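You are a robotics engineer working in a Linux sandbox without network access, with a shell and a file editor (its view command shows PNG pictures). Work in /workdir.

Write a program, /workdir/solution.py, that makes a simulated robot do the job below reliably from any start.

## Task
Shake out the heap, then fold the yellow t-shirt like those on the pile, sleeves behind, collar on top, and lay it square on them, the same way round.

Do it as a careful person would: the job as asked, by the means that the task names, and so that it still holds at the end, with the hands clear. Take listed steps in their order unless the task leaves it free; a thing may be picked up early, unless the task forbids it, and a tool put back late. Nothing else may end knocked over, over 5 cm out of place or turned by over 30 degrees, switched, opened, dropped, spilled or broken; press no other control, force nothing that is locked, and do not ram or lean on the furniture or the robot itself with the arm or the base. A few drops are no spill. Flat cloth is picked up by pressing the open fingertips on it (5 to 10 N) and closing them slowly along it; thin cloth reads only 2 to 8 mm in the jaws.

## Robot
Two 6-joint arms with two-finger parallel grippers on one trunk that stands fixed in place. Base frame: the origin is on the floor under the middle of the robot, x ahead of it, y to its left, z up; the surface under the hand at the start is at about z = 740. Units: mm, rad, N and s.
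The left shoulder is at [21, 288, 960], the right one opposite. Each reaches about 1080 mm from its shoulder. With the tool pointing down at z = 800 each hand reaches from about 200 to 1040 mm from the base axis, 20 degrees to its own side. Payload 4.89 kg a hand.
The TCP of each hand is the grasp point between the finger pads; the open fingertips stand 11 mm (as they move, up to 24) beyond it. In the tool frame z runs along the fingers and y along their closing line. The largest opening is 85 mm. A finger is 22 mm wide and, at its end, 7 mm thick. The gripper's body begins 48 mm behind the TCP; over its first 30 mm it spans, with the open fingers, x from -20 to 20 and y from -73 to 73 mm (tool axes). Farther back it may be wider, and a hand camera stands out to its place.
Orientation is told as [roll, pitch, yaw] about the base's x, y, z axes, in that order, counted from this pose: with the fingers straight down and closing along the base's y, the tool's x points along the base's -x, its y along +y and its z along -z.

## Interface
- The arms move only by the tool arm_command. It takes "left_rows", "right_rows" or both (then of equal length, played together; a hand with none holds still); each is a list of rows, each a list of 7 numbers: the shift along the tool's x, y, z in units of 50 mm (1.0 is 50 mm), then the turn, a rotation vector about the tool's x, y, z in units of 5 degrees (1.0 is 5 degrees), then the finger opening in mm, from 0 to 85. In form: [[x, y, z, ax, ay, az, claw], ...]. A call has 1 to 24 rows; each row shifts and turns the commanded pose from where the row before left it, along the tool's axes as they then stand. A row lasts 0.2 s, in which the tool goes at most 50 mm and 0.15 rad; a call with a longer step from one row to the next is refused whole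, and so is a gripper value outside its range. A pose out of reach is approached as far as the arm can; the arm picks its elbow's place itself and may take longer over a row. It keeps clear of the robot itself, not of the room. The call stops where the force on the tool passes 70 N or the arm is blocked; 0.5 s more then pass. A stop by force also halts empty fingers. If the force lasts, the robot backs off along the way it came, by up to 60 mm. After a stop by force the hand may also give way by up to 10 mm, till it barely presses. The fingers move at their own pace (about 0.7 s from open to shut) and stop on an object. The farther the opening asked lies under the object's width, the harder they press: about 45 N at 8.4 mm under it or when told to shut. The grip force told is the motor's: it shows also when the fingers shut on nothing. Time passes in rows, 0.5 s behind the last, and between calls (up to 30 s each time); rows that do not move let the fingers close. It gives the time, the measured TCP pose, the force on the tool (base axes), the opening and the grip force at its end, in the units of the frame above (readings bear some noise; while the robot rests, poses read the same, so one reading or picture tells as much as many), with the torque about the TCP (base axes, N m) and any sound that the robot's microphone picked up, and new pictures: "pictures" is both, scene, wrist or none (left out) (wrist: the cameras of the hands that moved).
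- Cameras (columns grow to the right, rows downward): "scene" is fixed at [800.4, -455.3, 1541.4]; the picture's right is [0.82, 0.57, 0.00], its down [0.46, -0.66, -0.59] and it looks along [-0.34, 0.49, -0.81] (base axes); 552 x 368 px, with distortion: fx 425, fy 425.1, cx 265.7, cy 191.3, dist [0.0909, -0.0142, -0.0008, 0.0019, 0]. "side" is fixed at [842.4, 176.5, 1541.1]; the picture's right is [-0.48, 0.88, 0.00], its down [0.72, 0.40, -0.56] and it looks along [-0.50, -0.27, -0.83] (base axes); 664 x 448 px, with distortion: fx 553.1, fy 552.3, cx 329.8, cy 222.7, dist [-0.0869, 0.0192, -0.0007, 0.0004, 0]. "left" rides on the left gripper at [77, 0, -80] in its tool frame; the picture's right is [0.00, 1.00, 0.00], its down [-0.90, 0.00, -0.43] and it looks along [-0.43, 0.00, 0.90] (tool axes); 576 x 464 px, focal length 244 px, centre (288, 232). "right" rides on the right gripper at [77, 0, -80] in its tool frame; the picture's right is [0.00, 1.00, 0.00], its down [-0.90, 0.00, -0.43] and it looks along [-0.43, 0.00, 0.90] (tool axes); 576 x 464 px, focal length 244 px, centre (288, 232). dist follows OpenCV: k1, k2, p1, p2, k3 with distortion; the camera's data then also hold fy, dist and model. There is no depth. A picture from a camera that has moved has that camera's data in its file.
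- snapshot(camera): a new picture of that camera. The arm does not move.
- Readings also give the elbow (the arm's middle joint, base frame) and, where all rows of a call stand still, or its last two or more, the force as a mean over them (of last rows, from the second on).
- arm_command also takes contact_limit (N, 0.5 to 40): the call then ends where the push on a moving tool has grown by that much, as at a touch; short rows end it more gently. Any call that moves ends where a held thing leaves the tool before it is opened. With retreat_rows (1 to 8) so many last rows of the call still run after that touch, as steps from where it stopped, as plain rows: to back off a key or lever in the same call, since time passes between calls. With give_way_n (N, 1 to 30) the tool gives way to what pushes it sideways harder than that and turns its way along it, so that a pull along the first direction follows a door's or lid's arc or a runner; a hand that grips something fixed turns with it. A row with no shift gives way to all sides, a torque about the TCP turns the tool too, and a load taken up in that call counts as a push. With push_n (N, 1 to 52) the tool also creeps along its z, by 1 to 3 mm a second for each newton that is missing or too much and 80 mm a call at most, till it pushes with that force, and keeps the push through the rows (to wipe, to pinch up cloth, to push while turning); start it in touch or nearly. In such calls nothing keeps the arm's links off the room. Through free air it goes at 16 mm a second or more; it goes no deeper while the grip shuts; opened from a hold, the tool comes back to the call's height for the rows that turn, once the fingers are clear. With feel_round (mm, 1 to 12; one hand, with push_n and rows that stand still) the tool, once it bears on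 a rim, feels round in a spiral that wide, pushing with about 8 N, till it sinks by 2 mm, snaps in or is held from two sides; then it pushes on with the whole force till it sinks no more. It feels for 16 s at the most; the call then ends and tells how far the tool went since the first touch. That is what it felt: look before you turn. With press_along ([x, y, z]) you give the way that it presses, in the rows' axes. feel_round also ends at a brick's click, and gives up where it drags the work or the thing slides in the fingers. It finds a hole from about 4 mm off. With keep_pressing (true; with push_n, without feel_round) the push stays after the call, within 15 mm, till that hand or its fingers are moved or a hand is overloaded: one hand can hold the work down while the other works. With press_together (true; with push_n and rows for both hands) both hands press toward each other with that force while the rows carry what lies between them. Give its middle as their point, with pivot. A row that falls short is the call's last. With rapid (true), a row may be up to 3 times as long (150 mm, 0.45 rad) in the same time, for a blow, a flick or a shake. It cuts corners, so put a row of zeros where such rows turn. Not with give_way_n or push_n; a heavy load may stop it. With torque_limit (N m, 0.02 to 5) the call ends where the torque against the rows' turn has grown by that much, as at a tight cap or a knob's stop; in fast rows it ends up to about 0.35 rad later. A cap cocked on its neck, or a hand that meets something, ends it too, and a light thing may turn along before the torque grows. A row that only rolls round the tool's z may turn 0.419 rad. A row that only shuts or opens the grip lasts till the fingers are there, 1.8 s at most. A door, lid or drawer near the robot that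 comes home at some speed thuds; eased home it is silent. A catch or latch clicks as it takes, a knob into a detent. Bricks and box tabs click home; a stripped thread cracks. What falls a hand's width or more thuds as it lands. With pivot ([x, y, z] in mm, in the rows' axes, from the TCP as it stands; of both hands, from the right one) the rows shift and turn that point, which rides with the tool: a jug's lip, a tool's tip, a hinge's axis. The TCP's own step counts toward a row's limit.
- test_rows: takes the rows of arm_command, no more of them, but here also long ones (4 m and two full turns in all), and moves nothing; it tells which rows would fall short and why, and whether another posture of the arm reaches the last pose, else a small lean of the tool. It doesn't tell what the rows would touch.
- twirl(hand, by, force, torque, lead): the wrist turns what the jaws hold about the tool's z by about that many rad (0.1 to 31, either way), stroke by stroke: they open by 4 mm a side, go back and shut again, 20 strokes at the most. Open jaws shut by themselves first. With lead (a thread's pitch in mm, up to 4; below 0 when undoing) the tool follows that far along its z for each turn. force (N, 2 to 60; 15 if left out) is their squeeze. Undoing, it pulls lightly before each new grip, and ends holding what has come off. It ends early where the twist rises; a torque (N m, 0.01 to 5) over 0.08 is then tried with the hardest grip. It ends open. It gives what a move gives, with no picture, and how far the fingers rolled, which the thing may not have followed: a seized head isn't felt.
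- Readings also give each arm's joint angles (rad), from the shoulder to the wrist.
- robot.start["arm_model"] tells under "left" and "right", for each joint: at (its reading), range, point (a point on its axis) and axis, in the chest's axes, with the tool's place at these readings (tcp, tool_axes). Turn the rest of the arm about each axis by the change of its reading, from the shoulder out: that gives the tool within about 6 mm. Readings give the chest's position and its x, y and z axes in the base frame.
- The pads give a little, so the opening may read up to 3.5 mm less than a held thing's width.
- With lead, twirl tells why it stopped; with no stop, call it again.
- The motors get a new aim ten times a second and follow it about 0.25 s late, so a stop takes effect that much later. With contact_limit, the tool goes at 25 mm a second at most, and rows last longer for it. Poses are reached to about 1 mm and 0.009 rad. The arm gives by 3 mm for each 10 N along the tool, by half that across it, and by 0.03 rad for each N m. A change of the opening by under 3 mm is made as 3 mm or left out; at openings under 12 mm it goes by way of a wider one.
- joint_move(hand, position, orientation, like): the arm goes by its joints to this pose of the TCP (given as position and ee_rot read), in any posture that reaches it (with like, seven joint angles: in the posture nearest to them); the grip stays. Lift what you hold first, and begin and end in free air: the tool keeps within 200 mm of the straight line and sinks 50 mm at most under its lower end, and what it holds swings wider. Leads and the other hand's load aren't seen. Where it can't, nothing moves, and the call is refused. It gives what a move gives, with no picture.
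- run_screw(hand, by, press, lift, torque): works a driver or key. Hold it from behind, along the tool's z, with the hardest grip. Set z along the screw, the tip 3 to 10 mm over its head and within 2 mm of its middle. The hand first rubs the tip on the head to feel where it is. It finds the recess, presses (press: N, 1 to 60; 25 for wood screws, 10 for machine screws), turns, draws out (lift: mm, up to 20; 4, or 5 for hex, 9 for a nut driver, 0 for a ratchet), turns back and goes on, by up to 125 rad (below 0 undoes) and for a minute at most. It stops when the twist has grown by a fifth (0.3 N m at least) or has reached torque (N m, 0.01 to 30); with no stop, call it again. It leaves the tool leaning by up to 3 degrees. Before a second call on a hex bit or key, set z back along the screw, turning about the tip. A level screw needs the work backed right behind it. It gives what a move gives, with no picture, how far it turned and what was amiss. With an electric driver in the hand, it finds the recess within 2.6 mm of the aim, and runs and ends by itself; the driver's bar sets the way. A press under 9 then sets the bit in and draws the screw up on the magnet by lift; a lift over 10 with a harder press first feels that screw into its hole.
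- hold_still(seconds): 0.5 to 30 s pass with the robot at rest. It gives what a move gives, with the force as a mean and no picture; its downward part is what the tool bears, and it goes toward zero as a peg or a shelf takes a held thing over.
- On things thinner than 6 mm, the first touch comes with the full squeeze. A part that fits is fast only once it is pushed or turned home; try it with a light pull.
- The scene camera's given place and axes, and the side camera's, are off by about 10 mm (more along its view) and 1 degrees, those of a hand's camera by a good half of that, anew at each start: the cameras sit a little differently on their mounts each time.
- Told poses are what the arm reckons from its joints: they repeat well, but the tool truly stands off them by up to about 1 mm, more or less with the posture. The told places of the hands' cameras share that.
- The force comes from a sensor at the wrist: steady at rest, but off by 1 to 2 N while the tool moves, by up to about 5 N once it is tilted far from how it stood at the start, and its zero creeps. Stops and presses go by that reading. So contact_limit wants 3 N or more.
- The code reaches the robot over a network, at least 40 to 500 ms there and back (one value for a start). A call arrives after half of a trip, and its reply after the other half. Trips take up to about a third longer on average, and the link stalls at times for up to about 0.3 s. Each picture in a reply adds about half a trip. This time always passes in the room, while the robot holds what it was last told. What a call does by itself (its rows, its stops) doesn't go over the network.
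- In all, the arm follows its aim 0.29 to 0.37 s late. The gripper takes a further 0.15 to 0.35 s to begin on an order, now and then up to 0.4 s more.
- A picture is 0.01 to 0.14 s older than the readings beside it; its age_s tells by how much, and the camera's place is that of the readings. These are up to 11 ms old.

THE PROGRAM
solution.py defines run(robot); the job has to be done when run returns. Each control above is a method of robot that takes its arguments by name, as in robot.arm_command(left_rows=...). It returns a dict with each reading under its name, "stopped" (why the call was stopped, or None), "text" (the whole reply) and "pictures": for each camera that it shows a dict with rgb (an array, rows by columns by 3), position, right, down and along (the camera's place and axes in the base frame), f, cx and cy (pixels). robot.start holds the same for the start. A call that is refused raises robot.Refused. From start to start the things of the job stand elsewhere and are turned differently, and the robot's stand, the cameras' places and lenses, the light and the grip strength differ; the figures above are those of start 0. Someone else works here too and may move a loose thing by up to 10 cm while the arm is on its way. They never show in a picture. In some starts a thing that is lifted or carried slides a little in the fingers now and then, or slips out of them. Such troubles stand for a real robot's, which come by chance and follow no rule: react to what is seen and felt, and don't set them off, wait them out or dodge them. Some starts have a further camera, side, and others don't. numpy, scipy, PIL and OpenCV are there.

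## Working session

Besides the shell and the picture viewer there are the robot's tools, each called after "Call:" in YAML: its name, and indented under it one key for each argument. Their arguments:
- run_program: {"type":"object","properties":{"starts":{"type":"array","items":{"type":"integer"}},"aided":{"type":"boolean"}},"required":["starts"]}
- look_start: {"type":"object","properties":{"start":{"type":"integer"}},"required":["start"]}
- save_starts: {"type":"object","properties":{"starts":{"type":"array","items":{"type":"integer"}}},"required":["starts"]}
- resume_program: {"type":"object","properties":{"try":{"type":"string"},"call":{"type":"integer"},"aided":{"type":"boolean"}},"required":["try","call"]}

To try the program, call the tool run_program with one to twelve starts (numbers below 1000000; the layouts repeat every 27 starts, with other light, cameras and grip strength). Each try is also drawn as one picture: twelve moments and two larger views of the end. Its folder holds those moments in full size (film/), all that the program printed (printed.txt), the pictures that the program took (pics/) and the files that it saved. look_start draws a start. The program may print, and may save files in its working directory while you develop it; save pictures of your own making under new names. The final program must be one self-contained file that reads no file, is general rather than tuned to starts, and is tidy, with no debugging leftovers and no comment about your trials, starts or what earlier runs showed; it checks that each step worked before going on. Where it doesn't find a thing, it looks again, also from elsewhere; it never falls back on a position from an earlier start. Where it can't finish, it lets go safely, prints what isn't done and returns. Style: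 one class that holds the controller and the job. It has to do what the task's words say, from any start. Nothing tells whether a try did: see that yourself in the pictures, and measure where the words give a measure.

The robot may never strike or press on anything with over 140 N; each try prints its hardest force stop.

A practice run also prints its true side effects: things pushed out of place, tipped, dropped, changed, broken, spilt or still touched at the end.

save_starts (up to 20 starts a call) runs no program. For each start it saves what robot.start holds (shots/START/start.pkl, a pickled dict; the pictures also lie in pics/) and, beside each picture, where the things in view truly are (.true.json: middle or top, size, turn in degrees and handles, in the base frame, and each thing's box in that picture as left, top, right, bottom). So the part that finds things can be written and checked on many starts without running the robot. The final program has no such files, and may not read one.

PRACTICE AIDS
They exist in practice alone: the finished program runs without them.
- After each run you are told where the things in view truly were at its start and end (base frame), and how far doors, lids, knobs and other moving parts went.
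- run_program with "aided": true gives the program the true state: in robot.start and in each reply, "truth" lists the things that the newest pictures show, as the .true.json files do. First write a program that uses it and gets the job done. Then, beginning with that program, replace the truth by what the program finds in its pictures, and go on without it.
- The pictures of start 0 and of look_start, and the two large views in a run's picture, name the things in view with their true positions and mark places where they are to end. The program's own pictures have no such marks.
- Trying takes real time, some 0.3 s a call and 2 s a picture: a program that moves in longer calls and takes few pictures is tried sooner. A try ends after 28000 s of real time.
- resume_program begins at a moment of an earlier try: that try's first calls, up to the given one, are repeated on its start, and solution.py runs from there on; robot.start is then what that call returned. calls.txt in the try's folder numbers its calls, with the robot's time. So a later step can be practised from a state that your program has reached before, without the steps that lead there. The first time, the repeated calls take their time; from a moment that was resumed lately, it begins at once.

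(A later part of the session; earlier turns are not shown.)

```bash
cd /workdir; cat dev/wrap.py; echo ------; cat dev/v12.py; echo ------; cat dev/mock.py; echo -----; cat dev/rows.sh dev/last.sh dev/upright.py; ls runs | tail -20; df -h . | tail -1
```

```text
# ---- development wrapper
import os, re, time, pickle, traceback
np.set_printoptions(precision=1, suppress=True, linewidth=200)
class Logged:
    def __init__(s, robot):
        s.r = robot; s.start = robot.start; s.Refused = robot.Refused; s.f = open('log.txt', 'w'); s.n = 0; s.t0 = time.time(); s.last = s.blue = s.blue0 = None
    def say(s, *a): print(*a, file=s.f, flush=True)
    def __getattr__(s, name):
        def call(**k):
            t = time.time(); r = getattr(s.r, name)(**k); s.n += 1
            hs = [h for h in HANDS if h + '_rows' in k]
            if hs:
                s.say(f"#{s.n} t={r['time_s']:.0f} real={time.time()-t:.0f} n={len(k[hs[0]+'_rows'])}", *[f"{h[0]} {np.array(r[h+'_position']).round().astype(int).tolist()} g={r[h+'_finger_gap']} F={length(np.array(r[h+'_wrist_force'])):.0f}" for h in hs], *[x for x in k if 'rows' not in x], (r['stopped'] or '')[:110], *[l[:200] for l in r['text'].split('\n') if 'out of reach' in l])
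            for t in r.get('truth', []) or []:
                if 'yellow' in t['name']: s.last = t
                elif 'blue' in t['name']: s.blue = t; s.blue0 = s.blue0 or t
            return r
        return call
    def truth(s):
        t = s.last
        if t: s.say('   T', np.array(t['own_corners'] + [t['neck']]).astype(int).tolist(), 'box', np.array(t['corners'])[:, :2].astype(int).tolist(), t['top_z'], t['lies_open'])
def startno(): return int(re.search(r'start(\d+)', os.getcwd()).group(1))
def traced(name):
    def f(s, *a, **k):
        s.robot.say(f'> {name} (after call {s.robot.n})'); r = getattr(ShirtFolder, name)(s, *a, **k)
        if name == 'plan_lay': s.robot.say('<', a[1:], r and (r['frame'] * (1, 1, 57.3), round(r['cost'], 1)))
        elif name in ('find_hem', 'body_lies_flat', 'sleeves_lie_flat', 'pinch', 'set_down'): s.robot.say('<', name, r)
        return r
    return f
class Dev(ShirtFolder):
    k = 0
    def keep(s, im, tag):
        s.k += 1; im = np.nan_to_num(im).clip(0, 255).astype('u1')[::-1, :, ::-1].copy(); cv2.putText(im, f'{startno()} c{s.robot.n} {tag}', (4, 16), 0, 0.55, (0, 0, 255), 2); cv2.imwrite(f'v{s.k:02d}.jpg', im)
    def look_at(s, place):
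        views = super().look_at(place); s.robot.truth()
        z = TABLE + 4 if s.pile is None or s.from_pile(place) > 0 else s.pile['top'] + 10
        g = grid_around(place, 300, 1.25); L = s.from_above(views, g, z)
        w = np.array([1 / (length(g - s.mounted(v, s.mounts[v['hand']])[0][:2]) + 30) ** 6 for v in views])[..., None] * ~np.isnan(L)
        s.keep(np.nansum(L * w, 0) / w.sum(0), '')
        pickle.dump(dict(place=place, views=[dict(v, colour=v['colour'].astype('f2'), grey=None, clear=None) for v in views], mounts=s.mounts, edges=s.edges, walls=s.walls, pile=s.pile and {k: x for k, x in s.pile.items() if k != 'views'}, truth=s.robot.last), open(f'v{s.k:02d}.pkl', 'wb'))
        return views
    def find_pile(s, place):
        r = super().find_pile(place); s.robot.say('pile', r and (s.pile_middle(), np.degrees(s.pile['frame'][2]).round(1), s.pile['size'], s.pile['top']), 'edges', s.edges[:, 2]); return r
    def snap(s, at, cam='scene', r=260, tag=''):
        cams = [c for c in ('side', 'scene') if c in s.robot.start['pictures']]; cam = cams[0]
        p = s.robot.snapshot(camera=cam)['pictures'][cam]; s.k += 1
        v = np.array(at) - p['position']; z = v @ p['along']
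        c = np.array([v @ p['right'] / z * p['f'] + p['cx'], v @ p['down'] / z * p['f'] + p['cy']]); k = 240 / (r * p['f'] / z)
        im = cv2.warpAffine(p['rgb'][..., ::-1], np.array([[k, 0, 240 - k * c[0]], [0, k, 240 - k * c[1]]]), (480, 480), flags=cv2.INTER_CUBIC)
        cv2.putText(im, f'{startno()} c{s.robot.n} {tag}', (4, 16), 0, 0.55, (0, 0, 255), 2); cv2.imwrite(f'v{s.k:02d}.jpg', im)
    def slanted(s, grip, st):
        r = super().slanted(grip, st)
        if len(st) > 20: s.tried.append((r[1], grip, st))
        return r
    def plan_stacking(s, *a):
        s.tried = []; r = super().plan_stacking(*a); txt = ''
        for p, g, st in s.tried:
            if r[1] and p is list(r[1].values())[0]:
                c = to_world(st[3:19, :3], (111, 0)); d = turned(np.diff(c, axis=0), -st[4:19, 2]); push = np.maximum(0, d @ (DIAGONAL * (1, g[1])) / length(DIAGONAL)).sum()
                txt = f' {g} lean {length(p[:, 4:6]).min():.1f} far {length(d).sum():.0f} push {push:.0f} spin {np.degrees(np.diff(st[3:19, 2]).sum()):.0f}'
        s.robot.say('SUM stacking', round(r[0], 1), txt); return r
    def find_packet(s, frame):
        f, size = super().find_packet(frame); t = s.robot.last
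        s.robot.say('SUM packet', size, t and to_frame(f, np.array(t['corners'])[:, :2]).round().astype(int).tolist(), t and t['top_z']); return f, size
    def stack(s, frame):
        r = super().stack(frame); t, b = s.robot.last, s.robot.blue
        if isinstance(r, dict): s.robot.say('SUM seen', to_frame(s.pile['frame'], r['frame'][:2]), np.degrees(wrap(r['frame'][2] - s.pile['frame'][2])).round(1), r['size'], r['top'])
        if t and b:
            f = np.r_[b['centre'][:2], np.radians(b.get('yaw_deg', b.get('yaw', 0)) + 90)]; f[2] += np.pi * (abs(wrap(f[2] - s.pile['frame'][2])) > 2); f[:2] = to_world(f, (-114.5, 0))
            s.robot.say('SUM end box', to_frame(f, np.array(t['corners'])[:, :2]).round().astype(int).tolist(), 'neck', to_frame(f, np.array(t['neck'][:2])).round(), 'top', t['top_z'], 'open', t['lies_open'], 'blue moved', length(np.array(b['centre']) - s.robot.blue0['centre']).round())
        return r
    def fit(s, shape, edges, frame):
        f, m = super().fit(shape, edges, frame); s.robot.say('   fit', len(edges[0]), f * (1, 1, 57.3), m.mean().round(1), m.max().round(1)); return f, m
for _n in ('plan_lay', 'find_hem', 'body_lies_flat', 'sleeves_lie_flat', 'pinch', 'set_down', 'shake_and_lay', 'spread_sleeves', 'fold', 'fold_sides', 'fold_top', 'slide', 'let_go'):
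    if hasattr(ShirtFolder, _n): setattr(Dev, _n, traced(_n))
def variant(cls): return cls
def run(robot):
    warnings.simplefilter('ignore'); r = Logged(robot)
    try: variant(Dev)(r).run()
    except Exception: r.say(traceback.format_exc()); print(traceback.format_exc()[-600:])
    r.say('END real', round(time.time() - r.t0))
------
STARTS = [405, 407, 418, 409, 424, 426, 410, 412, 417, 423, 427, 415]
def variant(cls):
    global HEM_HOLD, SOLO_FIRST, MAX_LAYS, HEM_INSET
    i = STARTS.index(startno()); MAX_LAYS = 4
    HEM_HOLD, HEM_INSET = [(14, -2), (7, -2), (9, 3)][i % 3]
    SOLO_FIRST = int(startno() in (407, 424, 423))
    class V(cls):
        def run(s):
            s.robot.say('SUM variant', HEM_HOLD, HEM_INSET, SOLO_FIRST); super().run()
    return V
------
import sys,glob,pickle,time,warnings,traceback; sys.path[:0]=['/workdir/dev','/workdir/src']
warnings.simplefilter('ignore')
from main import *
np.set_printoptions(precision=1,suppress=True,linewidth=200)
class Robot:
    class Refused(Exception): pass
    def __init__(s,n):
        s.start=pickle.load(open(f'/workdir/shots/{n}/start.pkl','rb')); s.t=0; s.n=0
        s.p={h:np.array(s.start[h+'_position']) for h in HANDS}; s.R={h:Rotation.from_euler('xyz',s.start[h+'_ee_rot']).as_matrix()@POINTING_DOWN for h in HANDS}; s.g={h:85 for h in HANDS}
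    def reply(s,stopped=None):
        r=dict(stopped=stopped,text='',time_s=s.t,pictures=s.start['pictures'])
        for h in HANDS:
            r[h+'_position']=s.p[h].tolist(); r[h+'_ee_rot']=Rotation.from_matrix(s.R[h]@POINTING_DOWN).as_euler('xyz').tolist(); r[h+'_finger_gap']=max(s.g[h],3); r[h+'_wrist_force']=[0,0,0]
        return r
    def arm_command(s,**k):
        s.n+=1; m=3 if k.get('rapid') else 1; hs=[h for h in HANDS if h+'_rows' in k]; n=len(k[hs[0]+'_rows']); assert 1<=n<=24 and all(len(k[h+'_rows'])==n for h in hs)
        for i in range(n):
            for h in hs:
                r=np.array(k[h+'_rows'][i]); v=np.radians(r[3:6]*5)
                if length(r[:3])>m or length(v)>0.15*m or not 0<=r[6]<=85: raise s.Refused(f'row {r}')
                s.p[h]=s.p[h]+s.R[h]@r[:3]*50; s.R[h]=s.R[h]@Rotation.from_rotvec(v).as_matrix(); s.g[h]=r[6]
            s.t+=.2
            if 'contact_limit' in k and length(s.p['left']-s.p['right'])>400: return s.reply('changed by as much as was asked')
        s.t+=.7; return s.reply()
    def snapshot(s,camera): return s.reply()
    def hold_still(s,seconds): s.t+=seconds; return s.reply()
def sym(P): P=np.array(P,float); return np.r_[P,P[::-1]*(1,-1)]
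FLAT=sym([(0,154),(250,158),(255,180),(330,208),(385,145),(425,52),(436,48)])
class M(ShirtFolder):
    def setup(s,L,up): s.L=L; s.up=up; t=L['tips']; s.f=np.r_[t.mean(0),heading(t[0]-t[1])]; s.poly=np.array([(120,0),(60,60),(-60,60),(-120,0),(-60,-60),(60,-60)],float); s.pr=False; s.log=[]; s.low=99; s.folds=0; s.hist=[]
    def survey(s,views): s.edges=s.L['edges']; s.walls=s.L['walls']; s.shirt_place=s.L['heap']; P=s.L['pile']; return to_world(P['frame'],(110,0))
    def measure_pile(s,v,p,h): return dict(s.L['pile'],top=778,size=np.array([222.,185.]))
    def picture(s,h): return None
    def draw(s,path):
        im=np.full((700,700,3),255,'u1'); P=lambda p: np.round(np.c_[350-np.array(p,float).reshape(-1,2)[:,1]/3,600-np.array(p,float).reshape(-1,2)[:,0]/3]).astype('i4')
        E=s.edges; cs=[np.linalg.solve(E[[k,k-1],:2],E[[k,k-1],2]) for k in range(4)]; cv2.polylines(im,[P(cs)],True,(0,0,0))
        for h in HANDS:
            for r in (5,300,900): cv2.circle(im,tuple(P(BASE[h][:2])[0].tolist()),r//3,(200,200,200))
        z=s.pile['size']; cv2.fillPoly(im,[P(to_world(s.pile['frame'],np.array([(0,1),(2,1),(2.3,0),(2,-1),(0,-1)])*z/2))],(255,150,100))
        for i,q in enumerate(s.hist): cv2.polylines(im,[P(q)],True,[(0,0,255),(0,150,0),(255,0,0),(0,150,200),(200,0,200)][i%5],1+(i==len(s.hist)-1))
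        if getattr(s,'way',None) is not None: cv2.polylines(im,[P(s.way)],False,(0,0,0),2)
        cv2.putText(im,path,(5,20),0,0.6,(0,0,0),1); cv2.imwrite('/workdir/tmp/'+path+'.png',im)
    def command(s,paths,**k):
        s.low=min(s.low,s.margin(paths,s.pose)); return super().command(paths,**k)
    def measure_shirt(s,v,place,h):
        s.hist.append(to_world(s.f,s.poly)); grid=grid_around(place,440,CELL); m=np.zeros(grid.shape[:2],'u1'); cv2.fillPoly(m,[((to_world(s.f,s.poly)-grid[0,0])/CELL).round().astype('i4')],1); m=m>0
        d=ndimage.distance_transform_edt(m)-ndimage.distance_transform_edt(~m)
        return dict(cells=grid[m],printed=(length(to_frame(s.f,grid[m])-(235,0))<150)&s.pr,origin=grid[0,0],depth=ndimage.gaussian_filter(d,1)*CELL)
    def plan_lay(s,*a):
        t=time.process_time(); r=super().plan_lay(*a); s.log.append(f"{len(a[0])}{'H' if a[2] else 'c'}{'F' if a[3] else ''} {time.process_time()-t:.0f}s "+(f"{r['cost']:.0f} ({r['frame'][0]:.0f},{r['frame'][1]:.0f},{np.degrees(r['frame'][2]):.0f})" if r else 'NONE')); s.flip=a[1]; s.grips=a[0]; return r
    def shake_and_lay(s,lay,stretch):
        r=super().shake_and_lay(lay,stretch); tr=list(lay['plan'].values())
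        if len(tr)==1: s.f=lay['frame']; s.poly=np.array([(0,0),(100,60),(250,50),(330,0),(250,-50),(100,-60)],float); return r
        first_left=to_frame(lay['frame'],tr[0][-3,:2])[1]>0
        if stretch:
            isA=length(s.grips[0,:2]-s.L['tips'][0])<length(s.grips[0,:2]-s.L['tips'][1])
            s.f=np.r_[to_world(lay['frame'],(265,0)),lay['frame'][2]+np.pi]; s.poly=sym([(0,154),(220,158),(250,200),(285,215)]); s.pr=bool(first_left==isA)==s.up
        else: s.f=lay['frame']; s.poly=FLAT; s.pr=s.pr==bool(first_left)
        s.f=s.f+s.random.normal(size=3)*(8,8,0.04)
        return r
    def plan_slide(s,*a):
        t=time.process_time(); r=super().plan_slide(*a); s.goal=r and r[0]
        if r: s.log.append(f"slide {time.process_time()-t:.0f}s ({r[0][0]:.0f},{r[0][1]:.0f},{np.degrees(r[0][2]):.0f})")
        return r
    def slide(s,plan): super().slide(plan); s.f=s.goal
    def slanted(s,grip,st):
        r=super().slanted(grip,st)
        if len(st)>20: s.tried.append((r[1],grip,st))
        return r
    def plan_stacking(s,*a):
        s.tried=[]; t=time.process_time(); r=super().plan_stacking(*a); s.way=r[1] and list(r[1].values())[0][:,:2]; txt=''
        for p,g,st in s.tried:
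            if r[1] and p is list(r[1].values())[0]:
                c=to_world(st[3:19,:3],(111,0)); d=turned(np.diff(c,axis=0),-st[4:19,2]); push=np.maximum(0,d@(DIAGONAL*(1,g[1]))/length(DIAGONAL)).sum()
                txt=f' {g} lean {length(p[:,4:6]).min():.1f} far {length(d).sum():.0f} push {push:.0f} spin {np.degrees(abs(np.diff(st[3:19,2])).sum()):.0f}'
        s.log.append(f"stack {time.process_time()-t:.0f}s {r[0]:.0f}"+txt); return r
    def fold(s,plan):
        s.log.append(f'f{plan and len(plan)}'); r=super().fold(plan)
        for tr in plan.values():
            p=to_frame(s.f,tr[0,:2]); sd=np.sign(p[1])
            if abs(p[1])<95: s.poly=np.array([(-48,50),(-30,92),(188,92),(188,-92),(-30,-92),(-48,-50)],float)
            else:
                m=(s.poly[:,1]*sd>92)&((s.poly[:,0]>200)==(p[0]>200)); s.poly=s.poly.copy(); s.poly[m,1]=92*sd
        return r
if __name__=='__main__':
    LS=pickle.load(open('/workdir/dev/layouts.pkl','rb'))
    for n in [int(a) for a in sys.argv[1:]] or LS:
        for up in (True,False):
            r=Robot(n); s=M(r); s.setup(LS[n],up); t=time.time()
            try: s.run()
            except Exception: traceback.print_exc()
            s.draw(f'm{n:02d}{"FT"[up]}'); print(n,up,f'sim {r.t:.0f} low {s.low:.0f}',' | '.join(s.log),flush=True)
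-----
#!/bin/bash
# rows.sh run first last width starts... : one row of pictures per start, and the SUM lines
cd /workdir; python3 - "$@" <<'P'
import sys,glob,cv2,numpy as np; sys.path.insert(0,'dev'); from mont import mont
run,a,b,w=sys.argv[1],int(sys.argv[2]),int(sys.argv[3]),int(sys.argv[4]); rows=[]
for d in [f'runs/{run}_start{n}' for n in sys.argv[5:]] or sorted(glob.glob(f'runs/{run}_*')):
    f=sorted(glob.glob(d+'/v[0-9]*.jpg'))[a:b or None]
    if f: mont(f,'tmp/r.jpg',min(len(f),2000//w),w); rows.append(cv2.imread('tmp/r.jpg'))
W=max(r.shape[1] for r in rows); cv2.imwrite('tmp/v.jpg',np.vstack([np.pad(r,((0,3),(0,W-r.shape[1]),(0,0))) for r in rows]))
P
#!/bin/bash
# montage of the last n runs, one row each
cd /workdir; rm -f tmp/v.jpg; python3 - "$@" <<'P'
import sys,glob,cv2,numpy as np; sys.path.insert(0,'dev'); from mont import mont
n=int(sys.argv[1]); cols=int(sys.argv[2]); w=int(sys.argv[3]); rows=[]
for d in sorted(glob.glob('runs/0*'))[-n:]:
    f=sorted(glob.glob(d+'/s[0-9]*.jpg'))+sorted(glob.glob(d+'/v[0-9]*.jpg')); print(d,[l[:330] for l in open(d+'/log.txt') if l.startswith(('TRUTH','END','Runtime','variant'))])
    if f: mont(f,'tmp/r.jpg',cols,w); rows.append(cv2.imread('tmp/r.jpg'))
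W=max(r.shape[1] for r in rows); cv2.imwrite('tmp/v.jpg',np.vstack([np.pad(r,((0,4),(0,W-r.shape[1]),(0,0))) for r in rows]))
P
import sys,glob,pickle,warnings; sys.path[:0]=['/workdir/dev','/workdir/src']; warnings.simplefilter('ignore')
from main import *
def load(f):
    d=pickle.load(open(f,'rb')); s=ShirtFolder.__new__(ShirtFolder); s.mounts,s.edges,s.walls,s.pile=d['mounts'],d['edges'],d['walls'],d['pile']; s.random=np.random.default_rng(0); s.pose={h:PARK[h].copy() for h in HANDS}
    return s,[dict(v,colour=v['colour'].astype('f4')) for v in d['views']],d
def upright(f,frame,a=(-30,470),u=260,z=745,cell=1.25):
    s,views,d=load(f); A,U=np.meshgrid(np.arange(a[1],a[0],-cell),np.arange(u,-u,-cell),indexing='ij'); g=to_world(frame,np.stack([A,U],-1)); L=s.from_above(views,g,z)
    w=np.array([1/(length(g-s.mounted(v,s.mounts[v['hand']])[0][:2])+30)**6 for v in views])[...,None]*~np.isnan(L)
    im=np.nan_to_num(np.nansum(L*w,0)/w.sum(0)).clip(0,255).astype('u1')[...,::-1].copy()
    for x in (94.5,-94.5): im[::4,int((u-x)/cell)]=(255,0,0)
    cv2.putText(im,f[5:8]+f[14:17]+f[-8:-4],(4,16),0,0.55,(0,0,255),2); return im
def frames(d):
    "shirt frame after each look, from the log"
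    out={};k=0
    import re
    for l in open(d+'/log.txt'):
        if l.startswith('   T') : pass
    return out
032_start356
033_start356
034_start356
035_start356
036_start356
037_start356
038_start356
039_start356
040_start405
040_start407
040_start409
040_start410
040_start412
040_start415
040_start417
040_start418
040_start423
040_start424
040_start426
040_start427
/dev/vda        252G  4.1G   78G   6% /
```

```bash
cd /workdir; ls runs/040_start405; ls runs/040_start405/film; cat runs/040_start405/log.txt | head -150
```

```text
calls.txt
film
film.png
log.txt
pics
printed.txt
solution.py
v01.jpg
v01.pkl
v02.jpg
v02.pkl
v03.jpg
v03.pkl
v04.jpg
v04.pkl
v05.jpg
v05.pkl
v06.jpg
v06.pkl
v07.jpg
v07.pkl
v08.jpg
v08.pkl
v09.jpg
v09.pkl
v10.jpg
v10.pkl
00_0s.png
01_18s.png
02_30s.png
03_60s.png
04_81s.png
05_112s.png
06_128s.png
07_155s.png
08_185s.png
09_220s.png
10_246s.png
11_289s.png
SUM variant 14 -2 0
#1 t=1 real=2 n=3 l [520, 169, 1180] g=85.1 F=1 r [520, -269, 1180] g=85.1 F=1 rapid 
#5 t=5 real=2 n=6 l [556, 165, 1180] g=85.1 F=1 r [556, -274, 1180] g=85.1 F=2 rapid 
#9 t=9 real=3 n=12 l [556, 175, 1179] g=85.1 F=2 r [556, -266, 1180] g=85.1 F=1 rapid 
#13 t=12 real=2 n=6 l [598, 170, 1023] g=85.1 F=0 r [598, -270, 1024] g=85.1 F=2 rapid 
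#17 t=18 real=4 n=6 l [431, 560, 1084] g=85.1 F=1 r [443, -624, 1134] g=85.1 F=1 rapid 
#20 t=22 real=3 n=12 l [429, 560, 1085] g=85.1 F=1 r [483, -511, 1135] g=85.1 F=1 rapid 
   T [[732, -80, 742], [661, -67, 741], [642, 48, 741], [680, -151, 741], [580, -8, 748]] box [[583, 26], [687, -177], [729, -145], [646, 64]] 857.0 0.2
pile (array([ 398.2, -515. ]), np.float64(345.7), array([224.2, 185.8]), np.float64(772.0)) edges [1027.5   87.5 -232.5 2150. ]
#23 t=26 real=3 n=9 l [430, 560, 1084] g=85.1 F=0 r [633, -7, 1133] g=85.1 F=1 rapid 
#26 t=30 real=3 n=12 l [430, 560, 1084] g=85.1 F=0 r [696, -112, 1134] g=85.1 F=1 rapid 
   T [[732, -80, 742], [661, -67, 741], [642, 48, 741], [680, -151, 741], [580, -8, 748]] box [[583, 26], [687, -177], [729, -145], [646, 64]] 857.0 0.2
> find_hem (after call 28)
< find_hem None
> plan_lay (after call 28)
< ([False, True], False, False) (array([ 485., -350.,   70.]), np.float64(0.7))
> shake_and_lay (after call 28)
> pinch (after call 28)
#29 t=44 real=11 n=11 l [642, 44, 902] g=36.0 F=1 r [682, -156, 904] g=36.3 F=1 rapid 
#30 t=46 real=13 n=5 l [641, 45, 767] g=36.0 F=1 r [683, -157, 769] g=36.3 F=1 
#31 t=52 real=111 n=4 l [642, 45, 766] g=6.9 F=8 r [682, -156, 769] g=3.6 F=7 push_n 
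< pinch True
#32 t=55 real=53 n=13 l [581, 75, 1173] g=3.6 F=1 r [714, -78, 1172] g=3.3 F=0 
#33 t=60 real=56 n=17 l [519, 148, 1173] g=3.6 F=1 r [774, -156, 1172] g=3.3 F=2 contact_limit 
#34 t=62 real=26 n=8 l [449, 119, 1174] g=3.6 F=1 r [809, -16, 1170] g=3.3 F=2 
#35 t=66 real=45 n=12 l [449, 119, 1173] g=3.6 F=0 r [809, -17, 1170] g=3.3 F=2 rapid 
> set_down (after call 36)
#37 t=72 real=47 n=15 l [311, -274, 771] g=3.6 F=2 r [670, -412, 774] g=3.3 F=2 
#38 t=73 real=14 n=1 l [311, -274, 771] g=22.4 F=3 r [670, -412, 773] g=22.1 F=2 
#39 t=74 real=14 n=4 l [295, -309, 769] g=22.4 F=5 r [658, -446, 770] g=22.1 F=1 
#40 t=76 real=10 n=4 l [295, -309, 900] g=22.4 F=1 r [656, -441, 904] g=22.1 F=0 
< set_down True
#41 t=81 real=8 n=17 l [432, 559, 1085] g=85.1 F=1 r [578, -224, 1133] g=85.1 F=1 rapid 
#44 t=86 real=4 n=12 l [430, 560, 1084] g=85.1 F=0 r [522, -117, 1134] g=85.1 F=1 rapid 
   T [[734, -139, 742], [442, -63, 742], [285, -316, 753], [703, -398, 746], [520, -243, 742]] box [[276, -315], [687, -415], [734, -139], [436, -54]] 793.0 0.67
> find_hem (after call 46)
   fit 4 [587.1 -92.4 253.6] 3.5 8.2
   fit 4 [ 388.7 -190.7  -18. ] 5.8 32.7
   fit 4 [ 709.8 -268.3  173.2] 9.8 24.0
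< find_hem [587.1 -92.4   4.4]
> body_lies_flat (after call 46)
   fit 4 [585.4 -91.6 253.9] 3.7 16.9
< body_lies_flat False
> plan_lay (after call 46)
< ([np.True_], True, True) (array([ 385., -175.,    0.]), np.float64(4.8))
> shake_and_lay (after call 46)
> pinch (after call 46)
#47 t=102 real=14 n=12 l [447, -54, 905] g=36.0 F=1 r [720, -133, 904] g=36.3 F=1 rapid 
#48 t=105 real=11 n=5 l [445, -54, 769] g=36.0 F=0 r [720, -133, 769] g=36.3 F=1 
#49 t=107 real=35 n=4 l [445, -56, 766] g=1.7 F=7 r [720, -133, 766] g=2.0 F=6 push_n 
< pinch True
#50 t=112 real=75 n=24 l [808, -18, 1219] g=1.7 F=3 r [848, -304, 1221] g=2.0 F=2 
#51 t=114 real=18 n=3 l [858, -20, 1216] g=1.7 F=5 r [859, -315, 1222] g=2.0 F=2 
#52 t=118 real=71 n=18 l [856, -20, 1216] g=1.7 F=5 r [858, -315, 1221] g=2.0 F=2 rapid 
> set_down (after call 53)
#54 t=125 real=43 n=17 l [390, -33, 772] g=1.7 F=1 r [400, -317, 775] g=2.0 F=1 
#55 t=126 real=13 n=1 l [390, -33, 773] g=21.4 F=1 r [400, -317, 776] g=22.1 F=2 
#56 t=128 real=11 n=4 l [354, -33, 770] g=21.4 F=1 r [360, -317, 771] g=22.1 F=1 
#57 t=129 real=2 n=4 l [355, -33, 904] g=21.4 F=1 r [359, -320, 904] g=22.1 F=1 
< set_down True
#58 t=132 real=3 n=12 l [431, 560, 1085] g=85.1 F=0 r [602, -228, 1133] g=85.1 F=1 rapid 
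#61 t=136 real=3 n=12 l [430, 559, 1085] g=85.1 F=0 r [549, -121, 1134] g=85.1 F=1 rapid 
   T [[391, -330, 751], [406, -36, 743], [712, 28, 768], [735, -314, 766], [818, -163, 745]] box [[388, -327], [730, -351], [730, 28], [396, -25]] 780.0 0.87
> find_hem (after call 63)
   fit 4 [583.4   3.1 -77.2] 19.9 72.5
   fit 4 [ 383.2 -176.9   -0.4] 2.0 9.9
   fit 4 [ 383.2 -176.9   -0.4] 2.0 9.9
   fit 4 [ 533.9 -328.3   88.7] 14.9 90.9
< find_hem [ 383.2 -176.9   -0. ]
> body_lies_flat (after call 63)
   fit 4 [ 383.1 -176.5   -0.2] 3.4 16.2
< body_lies_flat True
   fit 4 [ 383.1 -176.5   -0.2] 3.4 16.2
> plan_lay (after call 63)
< ([np.False_], True, True) (array([ 385., -175.,    0.]), np.float64(4.9))
> shake_and_lay (after call 63)
> pinch (after call 63)
#64 t=146 real=7 n=12 l [386, -38, 904] g=36.3 F=1 r [384, -318, 906] g=36.0 F=1 rapid 
#65 t=148 real=5 n=5 l [385, -38, 769] g=36.3 F=1 r [382, -313, 770] g=36.0 F=1 
#66 t=150 real=20 n=4 l [386, -38, 766] g=0.0 F=7 r [383, -314, 767] g=2.0 F=7 push_n 
#67 t=153 real=28 n=1 l [385, -39, 767] g=36.0 F=1 r [383, -314, 768] g=36.0 F=1 
#68 t=154 real=7 n=4 l [383, -38, 903] g=36.0 F=1 r [383, -317, 904] g=36.0 F=1 
< pinch False
#69 t=158 real=4 n=12 l [432, 559, 1084] g=85.1 F=0 r [628, -206, 1134] g=84.8 F=1 rapid 
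#72 t=162 real=3 n=12 l [430, 560, 1084] g=85.1 F=1 r [576, -99, 1134] g=84.8 F=1 rapid 
   T [[384, -331, 752], [396, -39, 743], [695, 39, 757], [722, -319, 765], [803, -167, 744]] box [[381, -330], [719, -357], [713, 40], [386, -27]] 775.0 0.9
> find_hem (after call 74)
   fit 4 [500.5 -12.2 -74.8] 19.0 84.9
   fit 4 [ 372.4 -180.9    1. ] 2.3 11.3
   fit 4 [ 524.2 -336.7   88.3] 15.5 93.1
< find_hem [ 372.4 -180.9    0. ]
> body_lies_flat (after call 74)
   fit 4 [ 372.4 -180.7    1.2] 2.0 11.8
< body_lies_flat True
   fit 4 [ 372.4 -180.7    1.2] 2.0 11.8
> fold_sides (after call 74)
> fold (after call 74)
> pinch (after call 74)
#75 t=167 real=4 n=12 l [389, -26, 907] g=36.3 F=1 r [694, 46, 904] g=36.0 F=1 rapid 
#76 t=168 real=4 n=5 l [389, -27, 772] g=36.3 F=0 r [693, 46, 769] g=36.0 F=1 
#77 t=170 real=20 n=4 l [390, -28, 766] g=2.6 F=7 r [694, 46, 766] g=3.3 F=6 push_n 
< pinch True
> set_down (after call 77)
#78 t=173 real=29 n=11 l [388, -127, 776] g=2.6 F=2 r [699, -187, 782] g=3.3 F=2 
#79 t=175 real=12 n=1 l [389, -127, 776] g=21.4 F=1 r [700, -187, 782] g=22.4 F=3 
#80 t=176 real=11 n=4 l [389, -163, 773] g=21.4 F=1 r [700, -223, 779] g=22.4 F=1 
#81 t=178 real=8 n=4 l [390, -162, 906] g=21.4 F=1 r [700, -223, 913] g=22.4 F=1 
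< set_down True
#82 t=181 real=3 n=12 l [433, 561, 1082] g=85.1 F=1 r [567, -121, 1133] g=84.8 F=1 rapid 
#85 t=185 real=3 n=12 l [431, 560, 1084] g=85.1 F=1 r [617, -230, 1133] g=84.8 F=1 rapid 
   T [[373, -316, 752], [395, -120, 748], [696, -191, 748], [720, -318, 764], [802, -165, 745]] box [[371, -317], [718, -357], [777, -73], [367, -77]] 773.0 0.7
   fit 3 [ 367.1 -166.6    0.1] 1.5 7.6
> fold (after call 87)
> pinch (after call 87)
#88 t=191 real=5 n=17 l [388, -321, 904] g=35.6 F=1 r [713, -346, 905] g=36.3 F=1 rapid 
#89 t=193 real=5 n=5 l [388, -321, 770] g=35.6 F=0 r [713, -345, 770] g=36.0 F=1 
#90 t=195 real=23 n=4 l [388, -321, 766] g=2.3 F=7 r [714, -345, 768] g=3.3 F=7 push_n 
< pinch True
> set_down (after call 90)
#91 t=198 real=34 n=8 l [384, -220, 776] g=2.0 F=2 r [711, -194, 781] g=3.3 F=2 
#92 t=200 real=12 n=1 l [384, -220, 776] g=22.1 F=2 r [711, -194, 781] g=22.4 F=3 
#93 t=201 real=12 n=4 l [384, -184, 773] g=22.1 F=1 r [710, -159, 779] g=22.4 F=1 
#94 t=203 real=11 n=4 l [384, -184, 907] g=22.1 F=1 r [711, -158, 912] g=22.4 F=1 
< set_down True
#95 t=207 real=4 n=12 l [432, 558, 1087] g=85.1 F=1 r [560, -112, 1132] g=85.1 F=1 rapid 
#98 t=212 real=5 n=12 l [430, 560, 1085] g=85.1 F=1 r [611, -220, 1134] g=85.1 F=1 rapid 
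   T [[370, -219, 747], [391, -133, 747], [692, -183, 746], [722, -188, 746], [798, -162, 744]] box [[362, -92], [365, -275], [781, -238], [772, -70]] 773.0 0.56
   fit 3 [ 366.3 -182.6    2.4] 2.1 5.6
   fit 4 [ 366.  -183.3    2.2] 4.6 10.8
> fold_top (after call 100)
> fold (after call 100)
> pinch (after call 100)
#101 t=217 real=5 n=12 l [779, -87, 906] g=36.0 F=2 r [775, -239, 905] g=36.3 F=1 rapid 
#102 t=220 real=24 n=5 l [779, -88, 769] g=36.0 F=2 r [776, -240, 770] g=37.0 F=2 
#103 t=222 real=34 n=4 l [780, -89, 768] g=2.6 F=8 r [776, -240, 767] g=2.0 F=7 push_n 
< pinch True
> set_down (after call 103)
#104 t=226 real=76 n=19 l [329, -110, 780] g=2.3 F=1 r [341, -258, 781] g=2.0 F=3 
#105 t=227 real=20 n=1 l [329, -110, 780] g=22.4 F=1 r [340, -259, 781] g=22.1 F=1 
#106 t=229 real=22 n=4 l [293, -107, 778] g=22.4 F=1 r [300, -259, 775] g=22.1 F=2 
#107 t=230 real=13 n=4 l [294, -107, 911] g=22.4 F=2 r [300, -260, 909] g=22.1 F=2 
< set_down True
> stack (after call 107)
#108 t=233 real=3 n=12 l [430, 560, 1084] g=85.1 F=1 r [474, -231, 1133] g=85.1 F=0 rapid 
#111 t=238 real=3 n=12 l [430, 560, 1084] g=84.8 F=1 r [409, -129, 1134] g=85.1 F=1 rapid 
   T [[357, -225, 746], [383, -136, 746], [426, -140, 752], [461, -246, 750], [299, -177, 742]] box [[310, -256], [513, -291], [532, -83], [318, -85]] 786.0 0.32
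   fit 4 [ 530.2 -185.2  178.1] 5.9 13.9
SUM packet [220.2 199.4] [[218, 78], [14, 106], [2, -102], [215, -93]] 786.0
#114 t=241 real=2 n=6 l [430, 560, 1084] g=84.8 F=1 r [490, -479, 1133] g=85.1 F=1 rapid 
#117 t=245 real=3 n=12 l [430, 560, 1084] g=84.8 F=1 r [458, -594, 1134] g=85.1 F=1 rapid 
```

```bash
cd /workdir; dev/rows.sh 040 2 10 250 405 407 410 417 418 409 424; grep -h SUM runs/040_*/log.txt | head -60
```

```text
SUM variant 14 -2 0
SUM packet [220.2 199.4] [[218, 78], [14, 106], [2, -102], [215, -93]] 786.0
SUM stacking 10.2  ('right', 1, 1.2, 1) lean 0.7 far 797 push 249 spin 167
SUM variant 7 -2 1
SUM packet [220.2 221.1] [[221, -101], [182, 95], [0, 95], [17, -121]] 796.0
SUM stacking inf 
SUM variant 14 -2 0
SUM packet [211.5 187.1] [[208, 94], [0, 101], [3, -96], [222, -78]] 775.0
SUM stacking 5.8  ('right', -1, 0.3, 1) lean 0.8 far 598 push 128 spin 172
SUM variant 14 -2 0
SUM packet [229.4 202.5] [[218, 86], [12, 109], [4, -97], [216, -95]] 787.0
SUM stacking 4.4  ('right', -1, 0.9, -1) lean 0.5 far 320 push 1 spin -141
SUM variant 7 -2 0
SUM packet [225.6 190.4] [[3, 91], [6, -91], [219, -94], [222, 85]] 779.0
SUM stacking 1.3  ('right', -1, 0.9, -1) lean 0.7 far 160 push 0 spin 5
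SUM variant 9 3 0
SUM packet [213.2 194.3] [[216, -97], [216, 85], [6, 103], [-4, -94]] 777.0
SUM stacking 3.2  ('right', -1, 0.6, -1) lean 0.8 far 360 push 103 spin 104
SUM variant 9 3 0
SUM packet [222.9 256.5] [[195, 84], [6, 98], [31, -139], [209, -98]] 793.0
SUM stacking 3.3  ('right', -1, 1.2, -1) lean 0.8 far 335 push 0 spin -168
SUM variant 9 3 0
SUM packet [229.3 226.5] [[201, 118], [16, 106], [4, -92], [222, -84]] 789.0
SUM stacking 6.9  ('left', 1, 1.2, -1) lean 0.4 far 592 push 3 spin -163
SUM variant 14 -2 1
SUM packet [218.8 191. ] [[218, -90], [215, 93], [7, 99], [1, -103]] 779.0
SUM stacking 7.2  ('left', 1, 0.6, 1) lean 0.8 far 661 push 274 spin 91
SUM variant 7 -2 1
SUM packet [217.4 192.4] [[212, 105], [9, 103], [1, -95], [228, -75]] 776.0
SUM stacking 8.4  ('right', -1, -0.3, 1) lean 0.7 far 416 push 23 spin 213
SUM variant 9 3 0
SUM variant 7 -2 0
SUM packet [218.3 177.7] [[219, 91], [-3, 94], [4, -88], [222, -83]] 779.0
SUM stacking 7.8  ('right', 1, 0.6, -1) lean 0.8 far 1030 push 234 spin -165bash: dev/rows.sh: Permission denied
```

View /workdir/tmp/v.jpg

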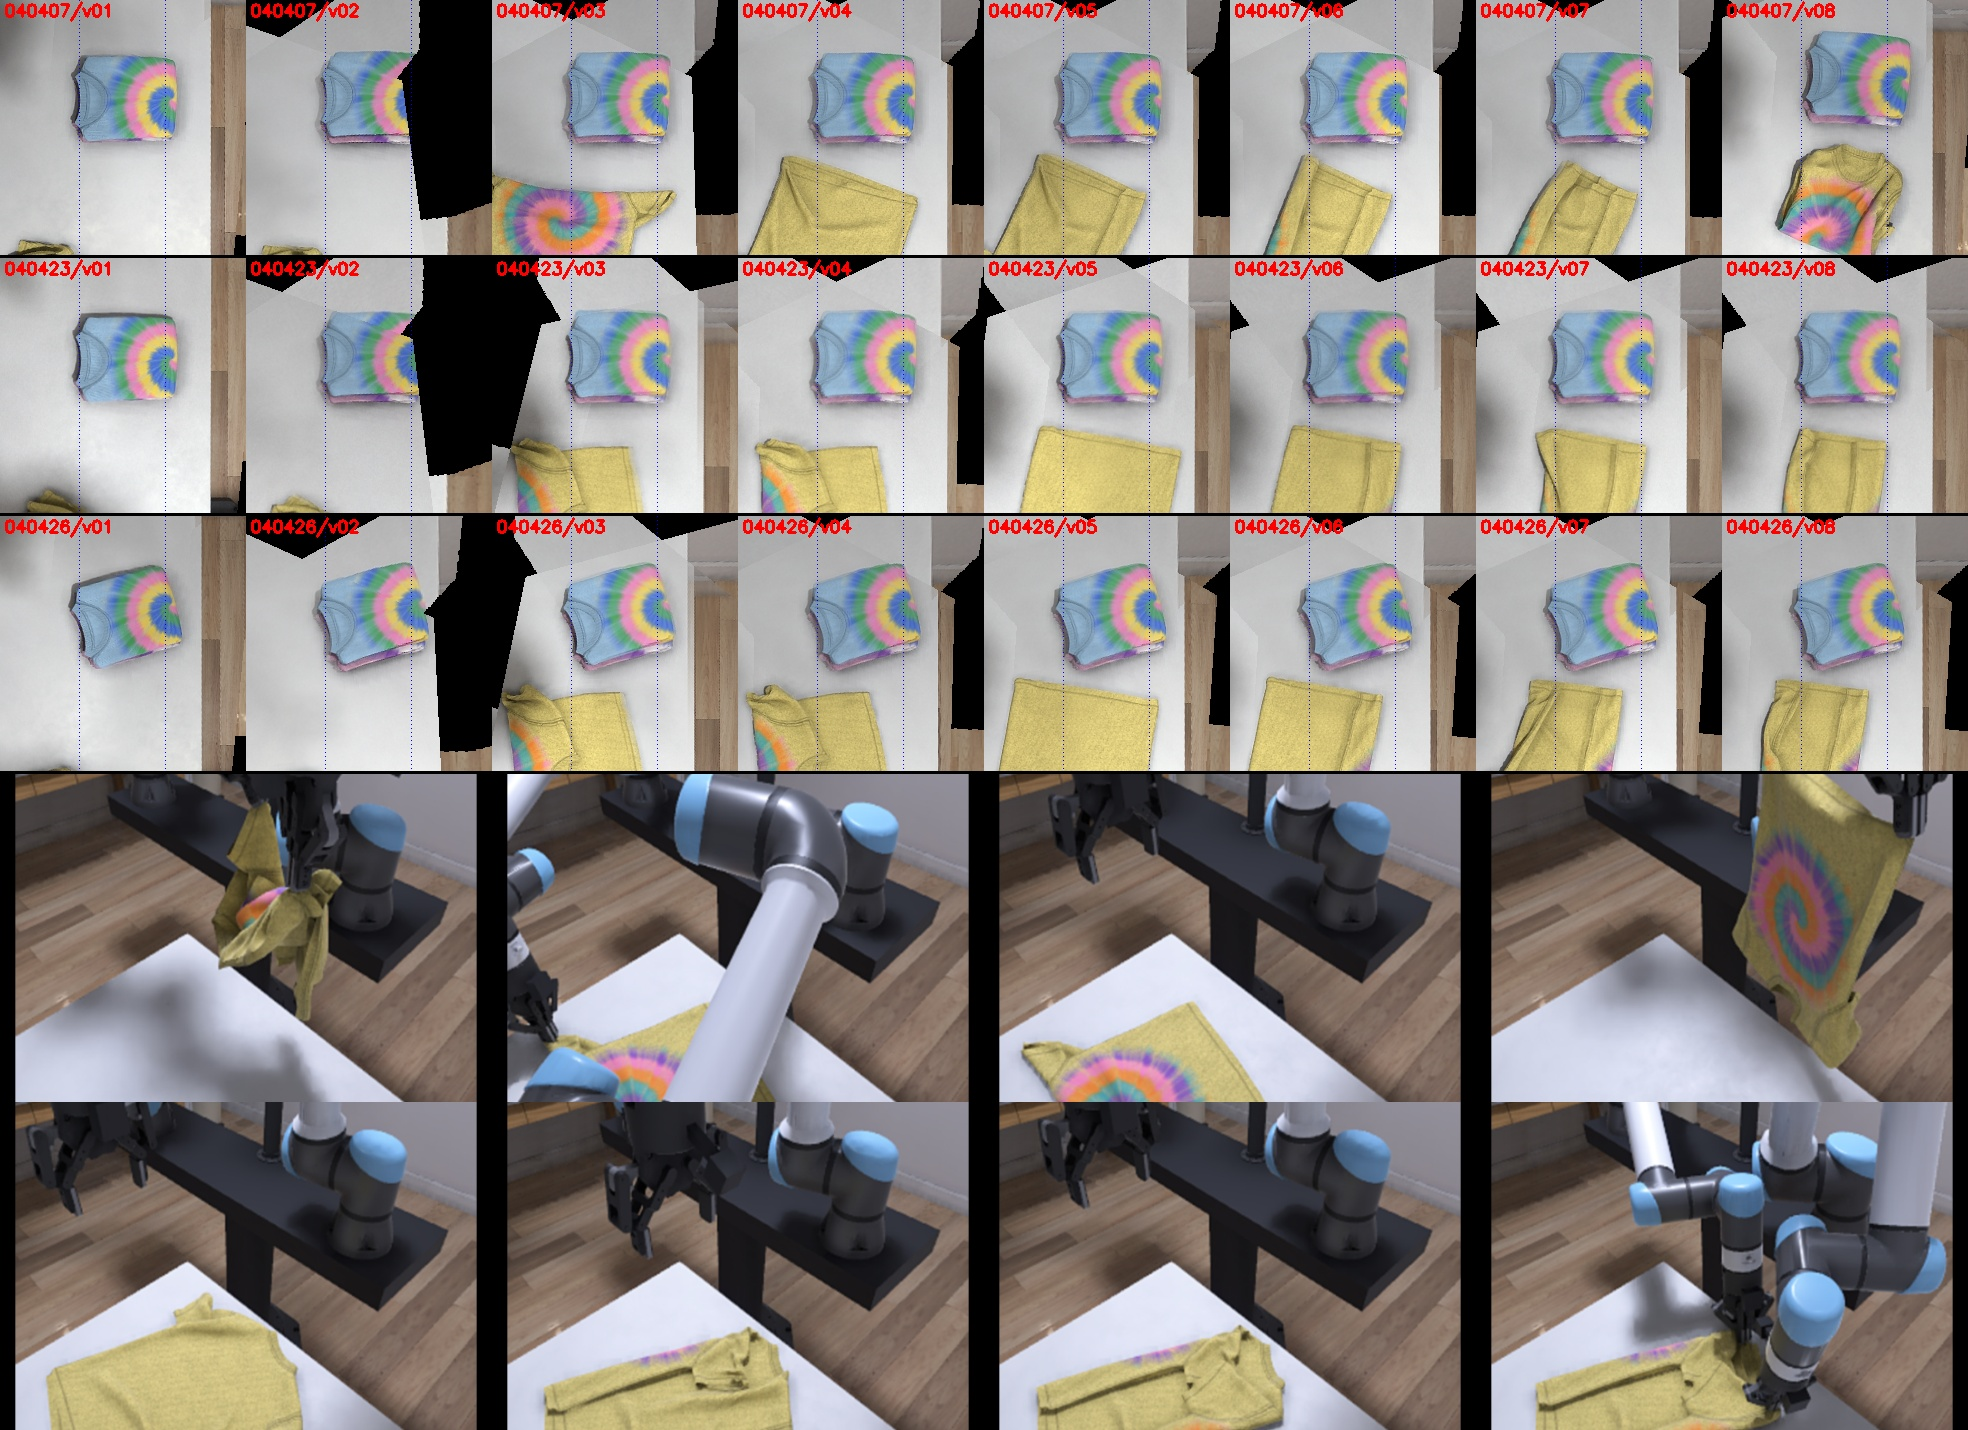

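```bash
cd /workdir; chmod +x dev/*.sh; dev/rows.sh 040 2 10 250 405 407 410 417 418 409 424
```

```text
(no output)
```

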